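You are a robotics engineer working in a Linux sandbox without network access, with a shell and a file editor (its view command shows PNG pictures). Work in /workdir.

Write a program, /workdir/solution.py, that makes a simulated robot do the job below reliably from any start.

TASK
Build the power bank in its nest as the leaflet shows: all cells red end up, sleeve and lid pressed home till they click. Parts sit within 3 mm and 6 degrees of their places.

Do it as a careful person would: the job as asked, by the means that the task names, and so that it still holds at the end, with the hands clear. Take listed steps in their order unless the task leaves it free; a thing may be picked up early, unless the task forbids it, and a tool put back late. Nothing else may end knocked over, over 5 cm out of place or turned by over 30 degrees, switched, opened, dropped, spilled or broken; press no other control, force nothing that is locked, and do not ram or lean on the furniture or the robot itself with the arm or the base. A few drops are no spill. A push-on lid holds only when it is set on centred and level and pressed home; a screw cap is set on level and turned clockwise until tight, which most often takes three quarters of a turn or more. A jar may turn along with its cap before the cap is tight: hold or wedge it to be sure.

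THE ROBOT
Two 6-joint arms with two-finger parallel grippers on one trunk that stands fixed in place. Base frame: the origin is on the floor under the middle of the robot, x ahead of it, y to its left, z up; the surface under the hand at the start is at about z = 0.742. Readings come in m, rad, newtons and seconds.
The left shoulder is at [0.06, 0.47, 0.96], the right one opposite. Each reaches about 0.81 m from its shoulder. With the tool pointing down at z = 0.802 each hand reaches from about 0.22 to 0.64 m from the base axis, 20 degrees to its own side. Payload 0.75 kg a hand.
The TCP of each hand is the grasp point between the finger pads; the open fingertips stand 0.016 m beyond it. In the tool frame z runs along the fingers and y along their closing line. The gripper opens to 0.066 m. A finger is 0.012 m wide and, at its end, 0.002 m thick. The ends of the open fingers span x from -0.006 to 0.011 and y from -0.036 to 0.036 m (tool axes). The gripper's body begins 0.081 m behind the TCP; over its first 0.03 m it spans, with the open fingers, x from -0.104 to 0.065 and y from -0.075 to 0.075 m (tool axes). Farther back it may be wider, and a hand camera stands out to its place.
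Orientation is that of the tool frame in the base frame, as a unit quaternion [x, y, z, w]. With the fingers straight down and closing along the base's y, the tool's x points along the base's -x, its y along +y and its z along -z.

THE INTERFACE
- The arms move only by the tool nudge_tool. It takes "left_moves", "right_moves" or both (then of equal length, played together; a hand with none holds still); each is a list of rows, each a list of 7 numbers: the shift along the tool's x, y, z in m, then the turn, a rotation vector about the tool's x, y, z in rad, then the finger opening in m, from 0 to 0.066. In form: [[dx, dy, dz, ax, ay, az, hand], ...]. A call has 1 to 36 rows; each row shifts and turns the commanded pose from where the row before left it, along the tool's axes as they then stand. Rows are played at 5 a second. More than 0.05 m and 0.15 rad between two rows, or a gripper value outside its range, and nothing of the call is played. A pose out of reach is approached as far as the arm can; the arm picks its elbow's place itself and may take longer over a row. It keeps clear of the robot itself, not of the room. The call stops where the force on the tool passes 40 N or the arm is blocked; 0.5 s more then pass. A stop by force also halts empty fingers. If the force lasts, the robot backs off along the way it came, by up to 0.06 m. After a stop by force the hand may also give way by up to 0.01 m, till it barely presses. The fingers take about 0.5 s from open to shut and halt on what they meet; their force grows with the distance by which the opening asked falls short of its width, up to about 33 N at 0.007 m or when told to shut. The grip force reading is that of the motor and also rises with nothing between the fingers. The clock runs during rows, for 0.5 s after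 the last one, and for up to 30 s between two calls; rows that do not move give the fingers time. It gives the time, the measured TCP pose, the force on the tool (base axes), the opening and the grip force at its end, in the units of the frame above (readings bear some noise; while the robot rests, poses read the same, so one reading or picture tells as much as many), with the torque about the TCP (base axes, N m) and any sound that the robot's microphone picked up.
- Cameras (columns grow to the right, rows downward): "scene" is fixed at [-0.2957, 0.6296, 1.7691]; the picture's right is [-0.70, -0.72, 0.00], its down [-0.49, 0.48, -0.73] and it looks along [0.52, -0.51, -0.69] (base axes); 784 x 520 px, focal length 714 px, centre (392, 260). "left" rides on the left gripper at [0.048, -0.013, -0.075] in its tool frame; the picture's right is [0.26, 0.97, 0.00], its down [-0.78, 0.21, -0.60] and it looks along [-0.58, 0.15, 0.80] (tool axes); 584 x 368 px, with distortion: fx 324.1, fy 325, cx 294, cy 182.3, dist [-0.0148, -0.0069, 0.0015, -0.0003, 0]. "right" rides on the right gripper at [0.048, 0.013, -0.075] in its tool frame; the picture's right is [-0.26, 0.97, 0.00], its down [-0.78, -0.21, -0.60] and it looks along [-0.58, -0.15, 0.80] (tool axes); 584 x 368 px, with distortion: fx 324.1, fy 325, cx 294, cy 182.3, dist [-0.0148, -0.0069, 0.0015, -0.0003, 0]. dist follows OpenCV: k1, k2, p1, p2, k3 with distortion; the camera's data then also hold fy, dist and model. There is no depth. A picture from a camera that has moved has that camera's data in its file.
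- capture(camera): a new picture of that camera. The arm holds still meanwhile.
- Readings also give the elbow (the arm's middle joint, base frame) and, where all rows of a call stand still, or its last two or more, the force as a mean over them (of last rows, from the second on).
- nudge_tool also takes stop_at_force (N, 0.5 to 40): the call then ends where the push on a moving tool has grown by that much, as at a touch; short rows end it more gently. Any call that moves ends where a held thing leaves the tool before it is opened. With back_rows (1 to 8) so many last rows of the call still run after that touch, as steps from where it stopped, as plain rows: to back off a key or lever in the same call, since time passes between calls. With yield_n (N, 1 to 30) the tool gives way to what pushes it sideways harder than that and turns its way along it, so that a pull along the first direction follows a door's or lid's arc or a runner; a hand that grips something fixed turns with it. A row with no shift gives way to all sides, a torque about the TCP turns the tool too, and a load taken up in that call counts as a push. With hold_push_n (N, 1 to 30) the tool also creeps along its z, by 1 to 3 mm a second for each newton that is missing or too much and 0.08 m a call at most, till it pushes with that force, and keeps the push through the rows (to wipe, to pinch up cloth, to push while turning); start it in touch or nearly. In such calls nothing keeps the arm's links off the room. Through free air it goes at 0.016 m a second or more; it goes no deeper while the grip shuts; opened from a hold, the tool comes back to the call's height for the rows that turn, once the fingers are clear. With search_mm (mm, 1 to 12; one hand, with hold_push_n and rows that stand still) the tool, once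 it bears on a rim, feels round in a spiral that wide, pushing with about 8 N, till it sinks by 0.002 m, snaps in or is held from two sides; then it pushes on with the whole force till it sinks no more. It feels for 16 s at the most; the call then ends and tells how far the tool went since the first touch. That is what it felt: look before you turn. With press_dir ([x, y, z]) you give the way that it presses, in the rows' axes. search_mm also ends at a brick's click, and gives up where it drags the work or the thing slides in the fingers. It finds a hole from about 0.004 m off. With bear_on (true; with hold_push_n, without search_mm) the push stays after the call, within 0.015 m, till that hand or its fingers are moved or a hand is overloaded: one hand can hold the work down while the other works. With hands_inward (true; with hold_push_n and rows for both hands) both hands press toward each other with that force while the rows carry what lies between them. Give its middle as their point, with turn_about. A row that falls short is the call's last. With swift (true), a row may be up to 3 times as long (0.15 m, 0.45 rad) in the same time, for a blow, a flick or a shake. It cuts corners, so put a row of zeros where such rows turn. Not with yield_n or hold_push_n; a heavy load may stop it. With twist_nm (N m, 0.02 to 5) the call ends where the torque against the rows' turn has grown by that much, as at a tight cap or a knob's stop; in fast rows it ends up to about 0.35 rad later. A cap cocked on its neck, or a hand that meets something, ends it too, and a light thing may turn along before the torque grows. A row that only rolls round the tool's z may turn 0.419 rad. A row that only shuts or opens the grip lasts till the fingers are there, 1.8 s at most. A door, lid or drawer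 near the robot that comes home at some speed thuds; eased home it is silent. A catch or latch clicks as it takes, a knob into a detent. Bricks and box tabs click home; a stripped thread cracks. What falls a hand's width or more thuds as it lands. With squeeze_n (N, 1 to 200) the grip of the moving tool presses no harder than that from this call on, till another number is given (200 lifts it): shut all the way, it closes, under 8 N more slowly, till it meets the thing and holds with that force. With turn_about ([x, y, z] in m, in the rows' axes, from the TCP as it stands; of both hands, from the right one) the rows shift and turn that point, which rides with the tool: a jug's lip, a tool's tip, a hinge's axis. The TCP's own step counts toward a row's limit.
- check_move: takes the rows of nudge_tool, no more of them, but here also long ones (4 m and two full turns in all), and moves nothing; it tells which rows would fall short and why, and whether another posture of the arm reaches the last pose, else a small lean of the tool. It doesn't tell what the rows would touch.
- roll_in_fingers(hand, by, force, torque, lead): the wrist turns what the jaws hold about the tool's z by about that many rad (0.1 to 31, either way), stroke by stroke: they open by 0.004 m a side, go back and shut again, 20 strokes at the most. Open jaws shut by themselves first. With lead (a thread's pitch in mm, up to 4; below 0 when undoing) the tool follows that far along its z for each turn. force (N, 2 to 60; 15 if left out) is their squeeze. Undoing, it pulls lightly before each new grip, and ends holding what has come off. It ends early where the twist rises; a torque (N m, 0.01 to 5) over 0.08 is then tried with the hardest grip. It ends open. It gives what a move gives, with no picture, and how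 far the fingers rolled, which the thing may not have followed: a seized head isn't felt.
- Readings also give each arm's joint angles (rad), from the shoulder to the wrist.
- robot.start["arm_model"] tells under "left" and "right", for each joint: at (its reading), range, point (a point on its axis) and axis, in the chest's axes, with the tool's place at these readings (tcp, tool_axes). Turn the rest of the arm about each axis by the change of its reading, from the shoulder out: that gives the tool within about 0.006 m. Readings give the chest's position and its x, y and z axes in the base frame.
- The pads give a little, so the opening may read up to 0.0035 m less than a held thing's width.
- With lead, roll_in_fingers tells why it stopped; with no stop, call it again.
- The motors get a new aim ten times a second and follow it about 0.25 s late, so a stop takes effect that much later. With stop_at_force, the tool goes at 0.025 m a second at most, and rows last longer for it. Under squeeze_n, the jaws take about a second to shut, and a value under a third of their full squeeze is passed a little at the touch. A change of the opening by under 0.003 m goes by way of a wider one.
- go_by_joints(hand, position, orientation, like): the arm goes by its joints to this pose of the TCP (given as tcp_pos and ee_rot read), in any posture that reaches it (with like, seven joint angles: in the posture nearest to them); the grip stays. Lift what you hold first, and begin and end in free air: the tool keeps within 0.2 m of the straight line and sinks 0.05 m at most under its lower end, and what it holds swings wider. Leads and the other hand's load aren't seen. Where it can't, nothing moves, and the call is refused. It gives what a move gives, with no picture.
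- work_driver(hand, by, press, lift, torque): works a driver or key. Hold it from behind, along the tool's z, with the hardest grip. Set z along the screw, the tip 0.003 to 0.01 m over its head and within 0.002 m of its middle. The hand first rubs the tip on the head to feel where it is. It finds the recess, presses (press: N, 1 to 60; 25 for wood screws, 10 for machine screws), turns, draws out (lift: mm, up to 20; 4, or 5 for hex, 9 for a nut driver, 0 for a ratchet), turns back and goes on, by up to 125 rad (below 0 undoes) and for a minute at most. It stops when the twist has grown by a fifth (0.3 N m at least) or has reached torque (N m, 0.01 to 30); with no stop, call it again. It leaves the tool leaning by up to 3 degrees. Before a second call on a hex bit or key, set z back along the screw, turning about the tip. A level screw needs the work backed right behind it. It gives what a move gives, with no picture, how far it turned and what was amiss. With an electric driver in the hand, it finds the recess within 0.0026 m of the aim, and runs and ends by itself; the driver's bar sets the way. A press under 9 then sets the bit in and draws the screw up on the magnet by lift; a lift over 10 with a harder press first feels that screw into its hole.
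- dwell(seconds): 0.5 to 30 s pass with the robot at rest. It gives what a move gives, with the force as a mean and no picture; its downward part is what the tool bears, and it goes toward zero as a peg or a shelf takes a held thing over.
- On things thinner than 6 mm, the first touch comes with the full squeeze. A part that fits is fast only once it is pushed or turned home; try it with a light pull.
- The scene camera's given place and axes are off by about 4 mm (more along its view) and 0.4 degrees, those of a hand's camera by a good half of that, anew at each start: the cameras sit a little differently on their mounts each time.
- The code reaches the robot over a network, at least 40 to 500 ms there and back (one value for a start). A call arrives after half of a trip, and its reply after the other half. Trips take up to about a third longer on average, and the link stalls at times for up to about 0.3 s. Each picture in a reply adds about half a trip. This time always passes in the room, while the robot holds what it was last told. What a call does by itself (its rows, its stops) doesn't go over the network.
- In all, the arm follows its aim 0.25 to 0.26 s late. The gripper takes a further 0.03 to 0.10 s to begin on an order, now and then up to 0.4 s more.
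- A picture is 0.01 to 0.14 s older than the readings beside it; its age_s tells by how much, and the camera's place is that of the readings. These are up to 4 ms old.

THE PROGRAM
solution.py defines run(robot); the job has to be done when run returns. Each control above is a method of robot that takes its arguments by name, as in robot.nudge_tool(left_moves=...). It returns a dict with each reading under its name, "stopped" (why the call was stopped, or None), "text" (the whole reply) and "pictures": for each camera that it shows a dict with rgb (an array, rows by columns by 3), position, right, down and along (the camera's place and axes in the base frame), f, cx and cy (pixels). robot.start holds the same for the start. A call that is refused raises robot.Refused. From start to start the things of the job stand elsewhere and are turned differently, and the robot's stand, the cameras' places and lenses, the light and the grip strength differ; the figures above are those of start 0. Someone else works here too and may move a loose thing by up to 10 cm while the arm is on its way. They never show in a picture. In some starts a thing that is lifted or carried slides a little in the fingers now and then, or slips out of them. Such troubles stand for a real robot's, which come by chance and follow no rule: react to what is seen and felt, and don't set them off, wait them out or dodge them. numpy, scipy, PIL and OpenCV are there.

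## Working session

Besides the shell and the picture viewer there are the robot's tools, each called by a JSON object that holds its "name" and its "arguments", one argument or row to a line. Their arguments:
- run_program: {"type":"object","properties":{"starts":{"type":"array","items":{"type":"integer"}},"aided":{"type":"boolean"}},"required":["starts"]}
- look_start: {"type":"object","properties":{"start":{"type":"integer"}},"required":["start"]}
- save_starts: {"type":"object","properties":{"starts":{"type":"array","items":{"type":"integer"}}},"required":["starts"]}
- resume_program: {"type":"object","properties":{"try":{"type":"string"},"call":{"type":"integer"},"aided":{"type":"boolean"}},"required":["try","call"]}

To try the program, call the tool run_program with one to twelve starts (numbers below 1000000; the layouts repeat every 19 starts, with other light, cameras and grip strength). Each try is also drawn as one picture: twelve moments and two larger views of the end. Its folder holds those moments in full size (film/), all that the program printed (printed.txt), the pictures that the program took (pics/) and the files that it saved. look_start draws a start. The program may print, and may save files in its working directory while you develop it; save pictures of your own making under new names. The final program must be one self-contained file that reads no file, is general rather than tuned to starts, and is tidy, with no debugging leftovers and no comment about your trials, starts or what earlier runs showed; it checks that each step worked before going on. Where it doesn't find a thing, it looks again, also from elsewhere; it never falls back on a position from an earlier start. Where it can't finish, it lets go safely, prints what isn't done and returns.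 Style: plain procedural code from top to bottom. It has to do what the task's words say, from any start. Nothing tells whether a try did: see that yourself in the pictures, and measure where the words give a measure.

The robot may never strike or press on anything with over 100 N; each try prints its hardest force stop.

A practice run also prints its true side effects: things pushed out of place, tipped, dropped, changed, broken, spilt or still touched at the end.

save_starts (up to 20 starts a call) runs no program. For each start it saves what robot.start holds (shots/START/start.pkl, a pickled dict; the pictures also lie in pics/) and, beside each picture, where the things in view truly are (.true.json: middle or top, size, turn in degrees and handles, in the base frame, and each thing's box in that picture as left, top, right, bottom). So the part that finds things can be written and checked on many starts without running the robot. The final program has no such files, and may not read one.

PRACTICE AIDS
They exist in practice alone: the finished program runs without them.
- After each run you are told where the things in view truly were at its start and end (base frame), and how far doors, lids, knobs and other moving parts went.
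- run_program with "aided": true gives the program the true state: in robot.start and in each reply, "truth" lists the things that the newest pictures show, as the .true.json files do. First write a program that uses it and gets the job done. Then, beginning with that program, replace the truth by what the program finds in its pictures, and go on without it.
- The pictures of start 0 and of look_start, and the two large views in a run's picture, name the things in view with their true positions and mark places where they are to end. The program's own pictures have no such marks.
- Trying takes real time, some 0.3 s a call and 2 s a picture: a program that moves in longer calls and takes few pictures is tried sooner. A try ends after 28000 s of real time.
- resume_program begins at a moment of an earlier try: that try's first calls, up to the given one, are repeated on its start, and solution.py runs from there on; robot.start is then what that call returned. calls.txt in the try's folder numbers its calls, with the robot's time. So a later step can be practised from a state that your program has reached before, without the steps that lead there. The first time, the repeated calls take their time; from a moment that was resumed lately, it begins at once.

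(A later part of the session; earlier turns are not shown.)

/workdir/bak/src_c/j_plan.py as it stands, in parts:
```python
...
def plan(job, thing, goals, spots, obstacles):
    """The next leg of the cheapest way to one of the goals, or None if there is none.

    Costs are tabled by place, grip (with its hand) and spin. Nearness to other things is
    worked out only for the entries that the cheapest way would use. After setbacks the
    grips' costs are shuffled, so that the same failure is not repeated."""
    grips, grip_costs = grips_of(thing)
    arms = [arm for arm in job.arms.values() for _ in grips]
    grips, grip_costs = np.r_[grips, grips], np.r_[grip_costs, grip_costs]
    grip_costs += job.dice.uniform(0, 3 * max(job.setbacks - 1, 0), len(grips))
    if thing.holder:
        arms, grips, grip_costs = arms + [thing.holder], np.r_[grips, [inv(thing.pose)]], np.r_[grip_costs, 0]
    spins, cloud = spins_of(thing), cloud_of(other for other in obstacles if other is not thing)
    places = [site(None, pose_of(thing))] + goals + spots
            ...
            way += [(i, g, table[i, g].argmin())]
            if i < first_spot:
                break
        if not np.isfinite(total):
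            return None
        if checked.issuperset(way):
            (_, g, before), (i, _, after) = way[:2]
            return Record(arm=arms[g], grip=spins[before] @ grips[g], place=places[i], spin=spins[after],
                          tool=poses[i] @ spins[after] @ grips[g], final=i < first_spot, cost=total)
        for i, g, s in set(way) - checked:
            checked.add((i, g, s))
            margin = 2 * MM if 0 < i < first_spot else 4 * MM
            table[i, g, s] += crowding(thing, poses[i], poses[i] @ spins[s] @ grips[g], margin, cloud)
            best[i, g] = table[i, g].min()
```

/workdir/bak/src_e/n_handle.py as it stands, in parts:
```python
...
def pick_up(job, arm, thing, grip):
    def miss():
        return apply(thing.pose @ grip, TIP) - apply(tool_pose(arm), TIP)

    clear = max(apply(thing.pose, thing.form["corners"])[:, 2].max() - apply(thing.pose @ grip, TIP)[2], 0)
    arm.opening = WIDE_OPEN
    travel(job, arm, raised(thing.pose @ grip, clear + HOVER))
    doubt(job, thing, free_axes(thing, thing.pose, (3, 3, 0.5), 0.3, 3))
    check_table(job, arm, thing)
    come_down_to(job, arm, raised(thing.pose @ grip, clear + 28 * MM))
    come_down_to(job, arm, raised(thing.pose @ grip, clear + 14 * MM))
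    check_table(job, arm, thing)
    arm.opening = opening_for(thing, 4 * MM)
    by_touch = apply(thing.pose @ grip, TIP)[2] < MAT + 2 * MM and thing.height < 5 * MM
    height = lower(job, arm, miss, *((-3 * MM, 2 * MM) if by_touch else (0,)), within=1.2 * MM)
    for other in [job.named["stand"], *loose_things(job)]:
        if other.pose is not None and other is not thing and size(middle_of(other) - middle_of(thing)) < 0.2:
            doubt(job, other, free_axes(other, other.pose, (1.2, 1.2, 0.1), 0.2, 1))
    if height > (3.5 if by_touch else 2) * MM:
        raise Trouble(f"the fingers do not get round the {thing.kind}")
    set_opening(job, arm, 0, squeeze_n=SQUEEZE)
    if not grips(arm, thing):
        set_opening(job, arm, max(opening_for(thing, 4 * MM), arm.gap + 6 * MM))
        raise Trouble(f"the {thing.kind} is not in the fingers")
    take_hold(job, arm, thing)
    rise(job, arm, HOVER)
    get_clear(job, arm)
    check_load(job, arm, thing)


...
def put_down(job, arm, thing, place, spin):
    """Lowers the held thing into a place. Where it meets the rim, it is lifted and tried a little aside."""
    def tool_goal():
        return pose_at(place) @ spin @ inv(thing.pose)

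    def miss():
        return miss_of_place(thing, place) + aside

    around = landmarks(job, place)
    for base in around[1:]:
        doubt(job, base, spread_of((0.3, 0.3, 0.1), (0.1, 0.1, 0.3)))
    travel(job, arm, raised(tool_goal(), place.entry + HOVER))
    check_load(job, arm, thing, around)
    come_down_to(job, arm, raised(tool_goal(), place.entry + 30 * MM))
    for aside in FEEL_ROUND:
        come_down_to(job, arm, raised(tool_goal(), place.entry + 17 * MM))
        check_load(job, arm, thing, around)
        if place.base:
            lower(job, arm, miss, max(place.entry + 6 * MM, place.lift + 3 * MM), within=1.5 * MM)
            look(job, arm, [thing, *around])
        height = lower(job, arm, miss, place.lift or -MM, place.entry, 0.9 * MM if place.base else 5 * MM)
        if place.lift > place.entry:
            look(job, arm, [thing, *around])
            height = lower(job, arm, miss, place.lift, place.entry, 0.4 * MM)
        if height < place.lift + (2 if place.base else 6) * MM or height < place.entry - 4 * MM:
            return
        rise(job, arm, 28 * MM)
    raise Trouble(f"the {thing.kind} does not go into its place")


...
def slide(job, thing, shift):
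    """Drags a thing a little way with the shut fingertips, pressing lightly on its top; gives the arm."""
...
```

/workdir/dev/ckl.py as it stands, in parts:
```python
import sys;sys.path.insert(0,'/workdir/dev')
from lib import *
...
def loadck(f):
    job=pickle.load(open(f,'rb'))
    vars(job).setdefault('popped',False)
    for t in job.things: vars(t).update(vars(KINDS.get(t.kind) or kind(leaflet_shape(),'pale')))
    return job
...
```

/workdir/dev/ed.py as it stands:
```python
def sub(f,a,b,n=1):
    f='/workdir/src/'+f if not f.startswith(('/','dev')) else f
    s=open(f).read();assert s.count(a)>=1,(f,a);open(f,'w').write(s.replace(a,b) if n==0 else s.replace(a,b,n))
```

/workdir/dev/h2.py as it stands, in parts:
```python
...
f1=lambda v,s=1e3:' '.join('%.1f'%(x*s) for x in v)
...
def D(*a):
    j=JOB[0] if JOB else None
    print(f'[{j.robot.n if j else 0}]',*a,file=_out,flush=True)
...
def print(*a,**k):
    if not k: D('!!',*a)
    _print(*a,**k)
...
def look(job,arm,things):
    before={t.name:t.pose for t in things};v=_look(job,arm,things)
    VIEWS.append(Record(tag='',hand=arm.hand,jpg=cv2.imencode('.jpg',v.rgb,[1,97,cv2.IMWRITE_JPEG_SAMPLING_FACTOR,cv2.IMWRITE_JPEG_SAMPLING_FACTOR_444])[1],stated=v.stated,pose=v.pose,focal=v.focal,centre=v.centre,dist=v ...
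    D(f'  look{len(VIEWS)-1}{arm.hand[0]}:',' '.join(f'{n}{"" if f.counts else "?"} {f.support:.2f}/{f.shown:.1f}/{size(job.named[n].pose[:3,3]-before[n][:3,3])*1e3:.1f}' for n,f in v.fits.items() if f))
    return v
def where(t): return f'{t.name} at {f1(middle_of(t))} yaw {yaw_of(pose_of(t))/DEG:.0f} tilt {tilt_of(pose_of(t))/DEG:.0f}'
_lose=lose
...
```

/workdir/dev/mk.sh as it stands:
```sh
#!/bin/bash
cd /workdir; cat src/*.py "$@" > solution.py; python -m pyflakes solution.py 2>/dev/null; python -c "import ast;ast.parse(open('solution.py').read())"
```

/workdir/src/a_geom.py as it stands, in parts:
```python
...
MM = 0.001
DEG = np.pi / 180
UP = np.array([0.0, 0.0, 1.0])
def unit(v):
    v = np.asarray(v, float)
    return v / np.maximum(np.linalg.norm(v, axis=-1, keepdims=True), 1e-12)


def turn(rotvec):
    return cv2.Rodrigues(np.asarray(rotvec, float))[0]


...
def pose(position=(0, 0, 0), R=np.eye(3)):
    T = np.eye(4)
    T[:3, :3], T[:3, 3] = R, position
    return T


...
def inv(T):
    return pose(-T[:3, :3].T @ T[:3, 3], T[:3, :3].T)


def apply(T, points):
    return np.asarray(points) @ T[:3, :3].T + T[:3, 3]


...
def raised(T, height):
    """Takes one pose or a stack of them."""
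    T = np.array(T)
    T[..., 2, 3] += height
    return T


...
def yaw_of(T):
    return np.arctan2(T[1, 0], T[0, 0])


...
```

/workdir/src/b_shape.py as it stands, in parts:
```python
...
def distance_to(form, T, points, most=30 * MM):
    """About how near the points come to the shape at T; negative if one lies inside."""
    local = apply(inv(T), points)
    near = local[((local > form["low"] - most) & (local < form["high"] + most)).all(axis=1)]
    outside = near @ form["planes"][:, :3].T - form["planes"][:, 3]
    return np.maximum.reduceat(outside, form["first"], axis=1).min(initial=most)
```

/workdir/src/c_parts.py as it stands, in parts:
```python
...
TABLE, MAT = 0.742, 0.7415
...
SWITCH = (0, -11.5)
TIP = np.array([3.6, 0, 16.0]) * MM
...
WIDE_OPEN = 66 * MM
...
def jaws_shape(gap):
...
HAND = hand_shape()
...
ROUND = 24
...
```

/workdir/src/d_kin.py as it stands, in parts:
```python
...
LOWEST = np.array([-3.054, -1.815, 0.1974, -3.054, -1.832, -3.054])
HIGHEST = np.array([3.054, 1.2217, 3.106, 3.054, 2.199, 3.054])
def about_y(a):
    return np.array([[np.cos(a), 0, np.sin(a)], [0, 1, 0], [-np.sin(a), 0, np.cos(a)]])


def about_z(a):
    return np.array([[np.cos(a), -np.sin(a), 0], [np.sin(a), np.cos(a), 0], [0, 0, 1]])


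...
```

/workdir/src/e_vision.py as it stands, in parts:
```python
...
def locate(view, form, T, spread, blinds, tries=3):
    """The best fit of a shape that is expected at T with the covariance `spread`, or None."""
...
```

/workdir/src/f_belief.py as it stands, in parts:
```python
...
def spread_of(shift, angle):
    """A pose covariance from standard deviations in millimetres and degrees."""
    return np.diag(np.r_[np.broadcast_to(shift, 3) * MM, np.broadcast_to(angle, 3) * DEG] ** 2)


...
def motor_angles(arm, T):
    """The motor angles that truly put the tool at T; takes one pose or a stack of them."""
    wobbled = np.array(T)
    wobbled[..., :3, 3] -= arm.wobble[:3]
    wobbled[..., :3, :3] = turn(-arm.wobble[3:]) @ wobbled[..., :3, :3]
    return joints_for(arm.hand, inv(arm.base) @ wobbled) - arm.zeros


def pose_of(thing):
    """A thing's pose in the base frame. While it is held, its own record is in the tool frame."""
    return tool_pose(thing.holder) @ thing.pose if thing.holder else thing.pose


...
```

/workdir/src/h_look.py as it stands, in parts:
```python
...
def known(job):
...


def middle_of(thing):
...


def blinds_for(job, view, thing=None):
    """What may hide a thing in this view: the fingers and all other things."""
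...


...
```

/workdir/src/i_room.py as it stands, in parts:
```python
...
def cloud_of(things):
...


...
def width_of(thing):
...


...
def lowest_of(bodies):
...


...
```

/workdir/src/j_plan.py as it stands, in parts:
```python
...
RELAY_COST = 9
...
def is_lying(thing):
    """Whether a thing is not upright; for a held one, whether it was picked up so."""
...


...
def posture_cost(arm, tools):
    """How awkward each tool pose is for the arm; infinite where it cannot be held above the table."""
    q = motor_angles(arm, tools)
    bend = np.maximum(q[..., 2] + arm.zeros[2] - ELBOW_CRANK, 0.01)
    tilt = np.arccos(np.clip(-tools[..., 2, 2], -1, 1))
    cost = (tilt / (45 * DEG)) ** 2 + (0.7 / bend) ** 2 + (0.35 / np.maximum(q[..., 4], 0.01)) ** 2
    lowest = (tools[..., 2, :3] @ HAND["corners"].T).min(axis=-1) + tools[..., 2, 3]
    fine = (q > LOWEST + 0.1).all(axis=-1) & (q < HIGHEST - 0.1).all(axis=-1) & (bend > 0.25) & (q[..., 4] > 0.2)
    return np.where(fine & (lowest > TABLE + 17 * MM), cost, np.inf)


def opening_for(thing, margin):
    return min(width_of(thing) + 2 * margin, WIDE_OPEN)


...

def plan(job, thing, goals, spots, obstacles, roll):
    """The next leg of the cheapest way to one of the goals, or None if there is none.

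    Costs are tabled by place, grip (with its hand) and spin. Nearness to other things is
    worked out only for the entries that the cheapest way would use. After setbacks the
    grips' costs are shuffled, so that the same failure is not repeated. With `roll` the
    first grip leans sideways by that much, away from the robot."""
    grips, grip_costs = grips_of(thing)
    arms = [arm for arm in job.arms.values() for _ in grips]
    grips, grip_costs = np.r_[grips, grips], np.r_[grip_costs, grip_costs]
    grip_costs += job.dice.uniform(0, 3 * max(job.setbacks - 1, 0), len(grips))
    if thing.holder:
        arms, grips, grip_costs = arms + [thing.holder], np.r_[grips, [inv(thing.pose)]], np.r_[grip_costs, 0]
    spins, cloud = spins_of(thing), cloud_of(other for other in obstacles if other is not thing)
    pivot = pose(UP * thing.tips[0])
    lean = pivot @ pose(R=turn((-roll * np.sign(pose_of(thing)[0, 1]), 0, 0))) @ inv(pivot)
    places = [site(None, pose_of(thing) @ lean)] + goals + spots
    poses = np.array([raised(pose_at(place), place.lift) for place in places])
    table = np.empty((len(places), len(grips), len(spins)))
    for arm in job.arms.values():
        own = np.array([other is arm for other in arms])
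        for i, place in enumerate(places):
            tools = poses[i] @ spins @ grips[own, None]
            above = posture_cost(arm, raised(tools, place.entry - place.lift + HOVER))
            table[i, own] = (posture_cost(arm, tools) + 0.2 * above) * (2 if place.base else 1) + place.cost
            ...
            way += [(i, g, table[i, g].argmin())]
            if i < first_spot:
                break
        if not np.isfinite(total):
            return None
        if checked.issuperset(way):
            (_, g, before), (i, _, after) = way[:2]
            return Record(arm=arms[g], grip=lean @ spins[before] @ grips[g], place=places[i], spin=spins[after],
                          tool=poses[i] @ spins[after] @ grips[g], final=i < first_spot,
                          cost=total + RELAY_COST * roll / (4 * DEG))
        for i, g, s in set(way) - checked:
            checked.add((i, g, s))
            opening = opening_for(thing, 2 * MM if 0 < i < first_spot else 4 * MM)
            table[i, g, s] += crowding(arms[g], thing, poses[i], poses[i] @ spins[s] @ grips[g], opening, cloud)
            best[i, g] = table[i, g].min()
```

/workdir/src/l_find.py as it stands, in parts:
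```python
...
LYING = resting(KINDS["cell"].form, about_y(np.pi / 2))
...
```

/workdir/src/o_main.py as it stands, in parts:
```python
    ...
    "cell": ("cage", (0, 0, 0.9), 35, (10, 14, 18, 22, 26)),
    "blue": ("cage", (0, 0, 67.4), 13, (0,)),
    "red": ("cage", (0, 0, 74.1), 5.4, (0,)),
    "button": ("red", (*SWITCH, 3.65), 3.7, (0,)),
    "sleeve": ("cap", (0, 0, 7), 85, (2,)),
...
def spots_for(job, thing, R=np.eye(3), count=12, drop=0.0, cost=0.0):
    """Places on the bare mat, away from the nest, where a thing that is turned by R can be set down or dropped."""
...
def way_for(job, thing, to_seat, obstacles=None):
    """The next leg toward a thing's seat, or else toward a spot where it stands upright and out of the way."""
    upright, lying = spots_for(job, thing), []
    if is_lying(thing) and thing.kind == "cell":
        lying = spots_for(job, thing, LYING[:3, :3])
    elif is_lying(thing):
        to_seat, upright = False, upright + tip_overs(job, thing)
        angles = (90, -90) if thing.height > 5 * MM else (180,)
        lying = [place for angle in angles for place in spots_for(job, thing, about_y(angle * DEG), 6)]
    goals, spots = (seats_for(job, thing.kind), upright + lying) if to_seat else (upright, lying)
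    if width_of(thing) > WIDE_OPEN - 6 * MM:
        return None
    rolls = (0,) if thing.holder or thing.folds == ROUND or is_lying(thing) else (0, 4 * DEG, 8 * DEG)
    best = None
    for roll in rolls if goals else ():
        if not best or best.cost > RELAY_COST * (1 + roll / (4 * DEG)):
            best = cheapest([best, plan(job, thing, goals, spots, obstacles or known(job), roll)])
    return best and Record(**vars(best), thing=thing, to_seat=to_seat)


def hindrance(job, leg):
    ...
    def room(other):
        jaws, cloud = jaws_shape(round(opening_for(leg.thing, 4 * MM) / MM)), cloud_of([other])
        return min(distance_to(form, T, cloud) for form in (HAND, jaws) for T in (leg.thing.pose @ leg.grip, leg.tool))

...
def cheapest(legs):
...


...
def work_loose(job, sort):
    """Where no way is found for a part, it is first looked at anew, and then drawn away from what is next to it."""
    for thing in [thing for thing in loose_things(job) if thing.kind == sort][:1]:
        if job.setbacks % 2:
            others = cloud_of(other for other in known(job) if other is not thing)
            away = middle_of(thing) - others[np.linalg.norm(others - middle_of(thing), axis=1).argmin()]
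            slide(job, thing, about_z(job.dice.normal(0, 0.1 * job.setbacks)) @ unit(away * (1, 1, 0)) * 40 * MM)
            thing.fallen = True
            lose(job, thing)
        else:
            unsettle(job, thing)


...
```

View /workdir/v/a.png

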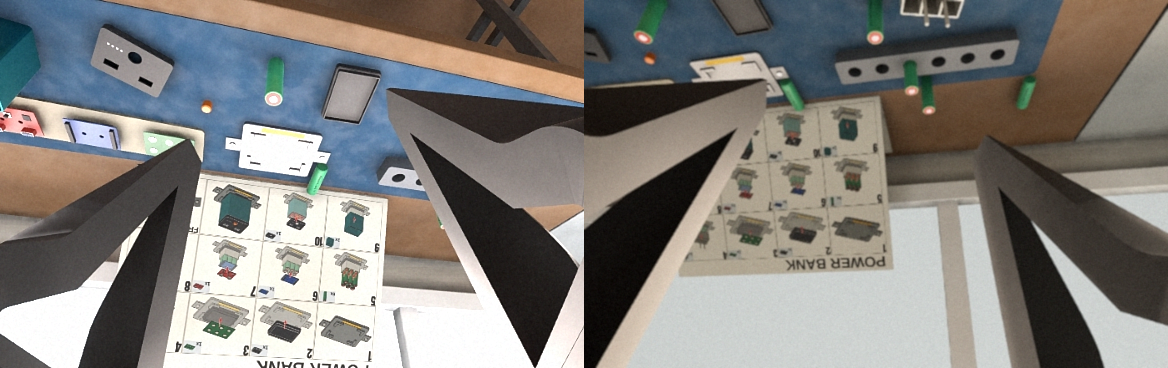

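```bash
cd /workdir; cp -r src bak/src_f; cat > /tmp/e.py <<'E'
import sys;sys.path.insert(0,'/workdir/dev')
from ed import sub
sub('j_plan.py','''def plan(job, thing, goals, spots, obstacles, roll):''','''def leans_for(thing):
    """Slight changes to the first grip, in the thing's frame, for where the plain grips are awkward.
    An upright part is gripped leaning away from the robot; a lying one less deeply, and turned a little."""
    if thing.holder or thing.folds == ROUND and not is_lying(thing):
        return []
    if is_lying(thing):
        shallow = inv(thing.pose) @ raised(thing.pose, 2.5 * MM)
        return [shallow @ pose(R=about_z(spin * DEG)) for spin in ((0, 5, -5) if thing.folds == ROUND else (0,))]
    pivot, side = pose(UP * thing.tips[0]), np.sign(thing.pose[0, 1])
    return [pivot @ pose(R=turn((-side * roll * DEG, 0, 0))) @ inv(pivot) for roll in (4, 8)]


def plan(job, thing, goals, spots, obstacles, lean):''')
sub('j_plan.py','''is not repeated. With `roll` the
    first grip leans sideways by that much, away from the robot."""''','''is not repeated."""''')
sub('j_plan.py','''    pivot = pose(UP * thing.tips[0])
    lean = pivot @ pose(R=turn((-roll * np.sign(pose_of(thing)[0, 1]), 0, 0))) @ inv(pivot)
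''','')
sub('j_plan.py''',''', final=i < first_spot,
                          cost=total + RELAY_COST * roll / (4 * DEG))''',''', final=i < first_spot, cost=total)''')
sub('o_main.py','''    if width_of(thing) > WIDE_OPEN - 6 * MM:
        return None
    rolls = (0,) if thing.holder or thing.folds == ROUND or is_lying(thing) else (0, 4 * DEG, 8 * DEG)
    best = None
    for roll in rolls if goals else ():
        if not best or best.cost > RELAY_COST * (1 + roll / (4 * DEG)):
            best = cheapest([best, plan(job, thing, goals, spots, obstacles or known(job), roll)])
''','''    if not goals or width_of(thing) > WIDE_OPEN - 6 * MM:
        return None
    best = None
    for rank, lean in enumerate([np.eye(4), *leans_for(thing)]):
        if not best or best.cost > RELAY_COST * (1 + rank + is_lying(thing)):
            leg = plan(job, thing, goals, spots, obstacles or known(job), lean)
            if leg:
                leg.cost += RELAY_COST * (min(rank, 0.5) if is_lying(thing) else rank)
            best = cheapest([best, leg])
''')
sub('o_main.py','(0, 0, 67.4), 13, (0,))','(0, 0, 67.4), 13, (2.5,))')
sub('o_main.py','(0, 0, 74.1), 5.4, (0,))','(0, 0, 74.1), 5.4, (1.8,))')
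sub('o_main.py','(*SWITCH, 3.65), 3.7, (0,))','(*SWITCH, 3.65), 3.7, (1.2,))')
sub('n_handle.py','place.lift + (2 if place.base else 6) * MM','max(place.lift + MM, 2 * MM) if place.base else place.lift + 6 * MM')
E
python /tmp/e.py; cat dev/lib.py | head -20; cat > /tmp/a.py <<'E'
import sys;sys.path.insert(0,'/workdir/dev')
from ckl import *
for f in ('035_start3/ck_0676','035_start3/ck_0776','035_start3/ck_0800','035_start13/ck_0051','035_start13/ck_0597'):
    job=loadck(f'/workdir/runs/{f}.pkl');t=job.named['cell 1'];t0=time.time()
    for lean in [np.eye(4),*leans_for(t)]:
        leg=plan(job,t,spots_for(job,t),spots_for(job,t,LYING[:3,:3]),known(job),lean)
        print(f,leg and (leg.arm.hand,round(leg.cost,1),(t.pose@leg.grip)[:3,2].round(2),(apply(t.pose@leg.grip,TIP)*1e3).round(1)),'%.1f'%(time.time()-t0))
E
python /tmp/a.py
```

```text
import glob,pickle,json,time,sys,os
for _f in sorted(glob.glob('/workdir/src/*.py')): exec(compile(open(_f).read(),_f,'exec'))
sys.path.insert(0,'/workdir/dev')
from mont import mont
np.set_printoptions(precision=2,suppress=True,linewidth=200)
SC=np.repeat([MM,DEG],3)
def overlay(view,items,blinds=(),S=3,box=None,pad=12,px=520,gamma=0.8):
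    im=cv2.resize((255*(view.rgb[:,:,::-1]/255)**gamma).astype('u1'),None,fx=S,fy=S,interpolation=cv2.INTER_CUBIC);U=[]
    for form,T in items:
        rows,_=visible_edges(view,form,T,[(f,t,0) for f,t in items if t is not T]+list(blinds));u=project(view,apply(T,rows[:,:3]))
        for p in u: cv2.circle(im,tuple(np.round(((p+.5)*S-.5)*8).astype(int)),9,(255,0,255),-1,cv2.LINE_AA,3)
        U.append(u)
    if box=='all': return cv2.resize(im,None,fx=px/im.shape[1],fy=px/im.shape[1],interpolation=cv2.INTER_AREA)[::-1,::-1].copy()
    U=np.vstack(U)
    if box is None: c=(U.min(0)+U.max(0))/2;r=np.ptp(U,axis=0).max()/2+pad
    else: c,r=np.array(box[:2]),box[2]
    A=np.array([[-1,0,(c[0]+r)*S],[0,-1,(c[1]+r)*S]])*(px/(2*r*S))
    return cv2.warpAffine(im,A,(px,px),flags=cv2.INTER_AREA)
def bundle(build,par,free,views,Ts,iters=6,R=2.0):
    par=dict(par)
035_start3/ck_0676 None 2.7
035_start3/ck_0676 ('left', np.float64(16.4), array([ 0.54, -0.4 , -0.74]), array([696.4, 232.1, 751.3])) 5.4
035_start3/ck_0676 ('left', np.float64(16.3), array([ 0.38, -0.38, -0.84]), array([667.8, 230.5, 750.4])) 7.8
035_start3/ck_0676 ('left', np.float64(16.5), array([ 0.54, -0.47, -0.7 ]), array([696.4, 231.8, 751.5])) 10.4
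035_start3/ck_0776 None 2.5
035_start3/ck_0776 ('left', np.float64(19.2), array([ 0.53, -0.41, -0.74]), array([692.1, 222.4, 751. ])) 5.0
035_start3/ck_0776 None 7.5
035_start3/ck_0776 ('left', np.float64(19.0), array([ 0.54, -0.47, -0.7 ]), array([692.1, 222.2, 751.2])) 10.0
035_start3/ck_0800 None 2.7
035_start3/ck_0800 None 5.3
035_start3/ck_0800 None 7.8
035_start3/ck_0800 ('left', np.float64(25.5), array([ 0.43, -0.47, -0.77]), array([677.6, 213.4, 750.2])) 10.3
035_start13/ck_0051 None 1.4
035_start13/ck_0051 ('right', np.float64(25.9), array([ 0.51,  0.43, -0.75]), array([615.4, -30.4, 750.4])) 3.3
035_start13/ck_0051 None 4.6
035_start13/ck_0051 ('right', np.float64(27.0), array([ 0.65,  0.32, -0.69]), array([624. , -30.9, 750.7])) 6.6
035_start13/ck_0597 None 2.3
035_start13/ck_0597 None 4.6
035_start13/ck_0597 None 6.9
035_start13/ck_0597 None 9.1
```

```bash
cd /workdir; cat > /tmp/a.py <<'E'
import sys;sys.path.insert(0,'/workdir/dev')
from ckl import *
for f in ('035_start13/ck_0051','035_start13/ck_0597'):
  job=loadck(f'/workdir/runs/{f}.pkl');t=job.named['cell 1'];arm=job.arms['right'];print(middle_of(t)*1e3,t.pose[:3,2],arm.zeros/DEG,arm.base[:3,3])
  cloud=cloud_of(o for o in known(job) if o is not t)
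  for h in (12,20):
   for tilt in (30,35,40,45):
    for roll in (0,8):
     for flip in (0,np.pi):
      R=turn((roll*DEG,0,0))@about_y(np.pi-tilt*DEG)@about_z(flip);p=apply(t.pose,(0,0,h*MM))
      tool=pose(p-R@(TIP-2.5*MM*UP),R);q=motor_angles(arm,tool)
      low=apply(tool,HAND['corners'])[:,2].min()-TABLE;jaws=jaws_shape(26)
      if flip==0 or tilt==35: print(h,tilt,roll,flip>0,q,'low %.0f'%(low*1e3),'pc %.1f'%posture_cost(arm,tool),'jaws %.1f hand %.1f low %.1f'%(distance_to(jaws,tool,cloud)*1e3,distance_to(HAND,tool,cloud)*1e3,(lowest_of([(jaws,tool)])-TABLE)*1e3))
E
python /tmp/a.py; sed -n 1,127p src/f_belief.py | grep -n "def motor_angles" -A12
```

```text
[597.61 -32.01 750.82] [ 1.   -0.01  0.01] [ 0.56  0.14 -0.26 -2.37 -0.59  4.22] [-0. -0. -0.]
12 30 0 False [ 0.8   1.33  0.35 -0.37  1.13  0.86] low 47 pc inf jaws 0.8 hand 26.1 low 4.1
12 30 8 False [ 0.77  1.15  0.72 -0.33  0.84  0.94] low 43 pc inf jaws 0.5 hand 24.3 low 2.0
12 35 0 False [ 0.82  1.23  0.6  -0.51  0.96  1.  ] low 38 pc inf jaws 0.7 hand 20.9 low 3.8
12 35 0 True [ 0.83  1.2   0.66 -0.52  0.93 -2.11] low 26 pc inf jaws 0.7 hand 10.5 low 3.8
12 35 8 False [ 0.79  1.12  0.83 -0.48  0.74  1.09] low 34 pc 2.1 jaws 0.4 hand 18.8 low 1.8
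12 35 8 True [ 0.8   1.11  0.87 -0.5   0.72 -2.03] low 23 pc 2.0 jaws 0.4 hand 8.5 low 1.8
12 40 0 False [ 0.84  1.18  0.73 -0.65  0.87  1.15] low 30 pc inf jaws 0.5 hand 15.0 low 3.6
12 40 8 False [ 0.81  1.09  0.92 -0.67  0.67  1.27] low 26 pc 2.0 jaws 0.3 hand 12.7 low 1.5
12 45 0 False [ 0.86  1.16  0.83 -0.82  0.8   1.31] low 21 pc inf jaws 0.3 hand 8.6 low 3.4
12 45 8 False [ 0.84  1.09  0.98 -0.87  0.64  1.47] low 17 pc 2.1 jaws 0.2 hand 6.0 low 1.4
20 30 0 False [0.79  nan  nan  nan  nan  nan] low 47 pc inf jaws 0.6 hand 29.6 low 4.1
20 30 8 False [ 0.76  1.19  0.64 -0.31  0.87  0.91] low 43 pc inf jaws 0.2 hand 28.5 low 2.0
20 35 0 False [ 0.81  1.28  0.5  -0.48  1.    0.96] low 38 pc inf jaws 0.5 hand 27.5 low 3.9
20 35 0 True [ 0.82  1.25  0.57 -0.5   0.97 -2.15] low 26 pc inf jaws 0.5 hand 10.5 low 3.9
20 35 8 False [ 0.78  1.15  0.77 -0.46  0.76  1.05] low 35 pc inf jaws 0.1 hand 25.4 low 1.8
20 35 8 True [ 0.79  1.13  0.81 -0.48  0.74 -2.06] low 23 pc inf jaws 0.1 hand 8.4 low 1.8
20 40 0 False [ 0.83  1.21  0.66 -0.63  0.89  1.11] low 30 pc inf jaws 0.3 hand 21.2 low 3.7
20 40 8 False [ 0.8   1.12  0.86 -0.64  0.69  1.23] low 26 pc 2.2 jaws 0.0 hand 18.9 low 1.6
20 45 0 False [ 0.85  1.18  0.77 -0.79  0.82  1.27] low 21 pc inf jaws 0.1 hand 14.3 low 3.5
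20 45 8 False [ 0.82  1.11  0.93 -0.84  0.64  1.43] low 17 pc 2.2 jaws -0.1 hand 11.7 low 1.4
[598.03 -29.12 751.01] [1.   0.   0.01] [ 0.63 -0.08 -0.05 -2.41 -0.72  4.21] [-0.  0. -0.]
12 30 0 False [ 0.8   1.31  0.39 -0.38  1.11  0.87] low 47 pc inf jaws -5.2 hand 0.6 low 4.1
12 30 8 False [ 0.77  1.15  0.73 -0.33  0.84  0.94] low 43 pc inf jaws -10.8 hand -7.8 low 2.1
12 35 0 False [ 0.82  1.22  0.61 -0.51  0.96  1.01] low 38 pc inf jaws -5.2 hand 2.8 low 3.9
12 35 0 True [ 0.83  1.2   0.67 -0.53  0.93 -2.1 ] low 26 pc inf jaws -3.4 hand -8.4 low 3.9
12 35 8 False [ 0.79  1.11  0.84 -0.48  0.74  1.09] low 35 pc 2.0 jaws -10.8 hand -5.7 low 1.8
12 35 8 True [ 0.8   1.1   0.87 -0.5   0.72 -2.02] low 23 pc 1.9 jaws -10.8 hand -2.6 low 1.8
12 40 0 False [ 0.84  1.18  0.74 -0.66  0.86  1.15] low 30 pc inf jaws -5.2 hand 4.3 low 3.7
12 40 8 False [ 0.81  1.09  0.92 -0.67  0.67  1.27] low 26 pc 2.0 jaws -10.8 hand -0.8 low 1.6
12 45 0 False [ 0.86  1.15  0.83 -0.82  0.8   1.31] low 21 pc inf jaws -5.2 hand 1.9 low 3.5
12 45 8 False [ 0.83  1.08  0.98 -0.87  0.64  1.48] low 17 pc 2.1 jaws -10.4 hand 0.5 low 1.5
20 30 0 False [0.79  nan  nan  nan  nan  nan] low 47 pc inf jaws -5.2 hand -3.3 low 4.2
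20 30 8 False [ 0.76  1.19  0.65 -0.31  0.87  0.91] low 43 pc inf jaws -10.8 hand -10.1 low 2.2
20 35 0 False [ 0.81  1.27  0.52 -0.49  0.99  0.97] low 38 pc inf jaws -5.2 hand -1.7 low 4.0
20 35 0 True [ 0.82  1.24  0.59 -0.51  0.96 -2.14] low 27 pc inf jaws -5.2 hand -8.4 low 4.0
20 35 8 False [ 0.78  1.14  0.78 -0.46  0.76  1.06] low 35 pc inf jaws -10.8 hand -9.6 low 1.9
20 35 8 True [ 0.79  1.13  0.82 -0.48  0.74 -2.06] low 23 pc inf jaws -10.8 hand -4.6 low 1.9
20 40 0 False [ 0.83  1.21  0.67 -0.63  0.88  1.11] low 30 pc inf jaws -5.2 hand 0.4 low 3.8
20 40 8 False [ 0.8   1.12  0.87 -0.64  0.69  1.23] low 26 pc 2.2 jaws -10.8 hand -5.0 low 1.7
20 45 0 False [ 0.85  1.18  0.78 -0.8   0.82  1.27] low 21 pc inf jaws -5.2 hand 1.2 low 3.6
20 45 8 False [ 0.82  1.11  0.94 -0.84  0.64  1.43] low 17 pc 2.2 jaws -10.8 hand -2.9 low 1.6
37:def motor_angles(arm, T):
38-    """The motor angles that truly put the tool at T; takes one pose or a stack of them."""
39-    wobbled = np.array(T)
40-    wobbled[..., :3, 3] -= arm.wobble[:3]
41-    wobbled[..., :3, :3] = turn(-arm.wobble[3:]) @ wobbled[..., :3, :3]
42-    return joints_for(arm.hand, inv(arm.base) @ wobbled) - arm.zeros
43-
44-
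45-def pose_of(thing):
46-    """A thing's pose in the base frame. While it is held, its own record is in the tool frame."""
47-    return tool_pose(thing.holder) @ thing.pose if thing.holder else thing.pose
48-
49-
```

```bash
cd /workdir; cat > /tmp/e.py <<'E'
import sys;sys.path.insert(0,'/workdir/dev')
from ed import sub
sub('j_plan.py','''    fine = (q > LOWEST + 0.1).all(axis=-1) & (q < HIGHEST - 0.1).all(axis=-1) & (bend > 0.25) & (q[..., 4] > 0.2)
''','''    cost += 50 * np.maximum(q[..., 1] - HIGHEST[1] + 0.1, 0)
    fine = ((q > LOWEST + 0.1) & (q < HIGHEST - (0.1, 0.04, 0.1, 0.1, 0.1, 0.1))).all(axis=-1)
    fine &= (bend > 0.25) & (q[..., 4] > 0.2)
''')
sub('j_plan.py','''def opening_for(thing, margin):
    return min(width_of(thing) + 2 * margin, WIDE_OPEN)
''','''def opening_for(thing, margin=None):
    """The opening with this margin a side, or else the one for picking up. A lying cell guides the fingers round itself."""
    margin = margin or (2.7 if thing.kind == "cell" and is_lying(thing) else 4) * MM
    return min(width_of(thing) + 2 * margin, WIDE_OPEN)
''')
sub('j_plan.py','opening_for(thing, 2 * MM if 0 < i < first_spot else 4 * MM)','opening_for(thing, 2 * MM if 0 < i < first_spot else None)')
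sub('n_handle.py','opening_for(thing, 4 * MM)','opening_for(thing)',0)
sub('o_main.py','opening_for(leg.thing, 4 * MM)','opening_for(leg.thing)')
sub('o_main.py','''            slide(job, thing, about_z(job.dice.normal(0, 0.1 * job.setbacks)) @ unit(away * (1, 1, 0)) * 40 * MM)
''','''            way = unit(away * (1, 1, 0)) - (2 * (middle_of(thing)[0] > 0.56), 0, 0)
            slide(job, thing, about_z(job.dice.normal(0, 0.1 * job.setbacks)) @ unit(way) * 40 * MM)
''')
sub('o_main.py','''and then drawn away from what is next to it."""''','''and then drawn away from
    what is next to it; a far one also toward the robot."""''')
E
python /tmp/e.py;  cat > /tmp/a.py <<'E'
import sys;sys.path.insert(0,'/workdir/dev')
from ckl import *
for f in ('035_start3/ck_0676','035_start3/ck_0776','035_start3/ck_0800','035_start13/ck_0051','035_start13/ck_0144'):
    job=loadck(f'/workdir/runs/{f}.pkl');t=job.named['cell 1'];t0=time.time()
    for lean in [np.eye(4),*leans_for(t)]:
        leg=plan(job,t,spots_for(job,t),spots_for(job,t,LYING[:3,:3]),known(job),lean)
        print(f,leg and (leg.arm.hand,round(leg.cost,1),(t.pose@leg.grip)[:3,2].round(2),(apply(t.pose@leg.grip,TIP)*1e3).round(1)),'%.1f'%(time.time()-t0))
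E
python /tmp/a.py; grep -n "truth" -r dev/*.py | head -5
```

```text
035_start3/ck_0676 None 2.7
035_start3/ck_0676 ('left', np.float64(16.4), array([ 0.54, -0.4 , -0.74]), array([696.4, 232.1, 751.3])) 5.3
035_start3/ck_0676 ('left', np.float64(16.3), array([ 0.38, -0.38, -0.84]), array([667.8, 230.5, 750.4])) 7.9
035_start3/ck_0676 ('left', np.float64(16.5), array([ 0.54, -0.47, -0.7 ]), array([696.4, 231.8, 751.5])) 10.6
035_start3/ck_0776 None 2.5
035_start3/ck_0776 ('left', np.float64(19.2), array([ 0.53, -0.41, -0.74]), array([692.1, 222.4, 751. ])) 4.8
035_start3/ck_0776 ('left', np.float64(21.9), array([ 0.38, -0.58, -0.71]), array([673.5, 220.8, 750.8])) 7.2
035_start3/ck_0776 ('left', np.float64(19.0), array([ 0.54, -0.47, -0.7 ]), array([692.1, 222.2, 751.2])) 9.6
035_start3/ck_0800 None 2.5
035_start3/ck_0800 ('left', np.float64(32.8), array([ 0.26, -0.45, -0.85]), array([676.9, 213.5, 749.9])) 4.9
035_start3/ck_0800 ('left', np.float64(22.4), array([ 0.44, -0.53, -0.72]), array([677.6, 213.2, 750.4])) 7.2
035_start3/ck_0800 ('left', np.float64(25.5), array([ 0.43, -0.47, -0.77]), array([677.6, 213.4, 750.2])) 9.6
035_start13/ck_0051 ('right', np.float64(28.0), array([ 0.65,  0.19, -0.74]), array([616. , -31.4, 748. ])) 1.9
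035_start13/ck_0051 ('right', np.float64(25.7), array([ 0.65,  0.19, -0.74]), array([616. , -31.4, 750.5])) 3.8
035_start13/ck_0051 ('right', np.float64(24.8), array([ 0.65,  0.26, -0.72]), array([616. , -31.1, 750.6])) 5.6
035_start13/ck_0051 ('right', np.float64(24.2), array([ 0.51,  0.36, -0.78]), array([615.4, -30.7, 750.3])) 7.5
035_start13/ck_0144 ('right', np.float64(27.9), array([ 0.65,  0.19, -0.74]), array([616.6, -27.7, 748. ])) 1.6
035_start13/ck_0144 ('right', np.float64(25.5), array([ 0.65,  0.19, -0.74]), array([616.6, -27.7, 750.5])) 3.3
035_start13/ck_0144 ('right', np.float64(24.6), array([ 0.65,  0.26, -0.72]), array([616.6, -27.4, 750.6])) 4.9
035_start13/ck_0144 ('right', np.float64(24.0), array([ 0.51,  0.36, -0.78]), array([616.1, -27. , 750.3])) 6.4
dev/col.py:4:from maps import things as truth_things
dev/col.py:6:def fakejob(s,with_truth=True):
dev/col.py:13:    for t in truth_things(s) if with_truth else ():
dev/dt.py:3:from truths import truth
dev/dt2.py:4:# true-vs-false support statistics, with the camera calibrated on the truth
```

```bash
cd /workdir; cat > /tmp/e.py <<'E'
import sys;sys.path.insert(0,'/workdir/dev')
from ed import sub
sub('dev/h2.py','''    return v
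def where(t)''','''    LAST[:]=[v];return v
LAST=[]
_inspect=inspect
def inspect(job,arm,t,place):
    _inspect(job,arm,t,place);v=LAST[0]
    if t.kind in ('blue','red','button','sleeve'):
        ref=job.named['sleeve' if t.kind=='sleeve' else 'cap'];fr=locate(v,ref.form,ref.pose,spread_of(1,.7),blinds_for(job,v,ref));R=fr.pose if fr and t.kind=='sleeve' else ref.pose
        for n in ('cage','blue','red','button'):
            o=job.named[n]
            if o.built:
                f=locate(v,o.form,o.pose,spread_of((1.5,1.5,.3),(.3,.3,1.5)),blinds_for(job,v,o))
                if f and f.shown>.2:
                    d=f.pose[:3,3]-R[:3,3];D('  OFF',t.kind,n,f1(d),'yaw %.1f'%((((yaw_of(f.pose)-yaw_of(R))/DEG+90)%180)-90),'%.2f/%.1f'%(f.support,f.shown))
                    if t.kind=='sleeve' and n=='red': SUM.append('[red '+f1(d[:2])+']')
def where(t)''')
E
python /tmp/e.py; dev/mk.sh dev/h2.py
```

```text
(no output)
```

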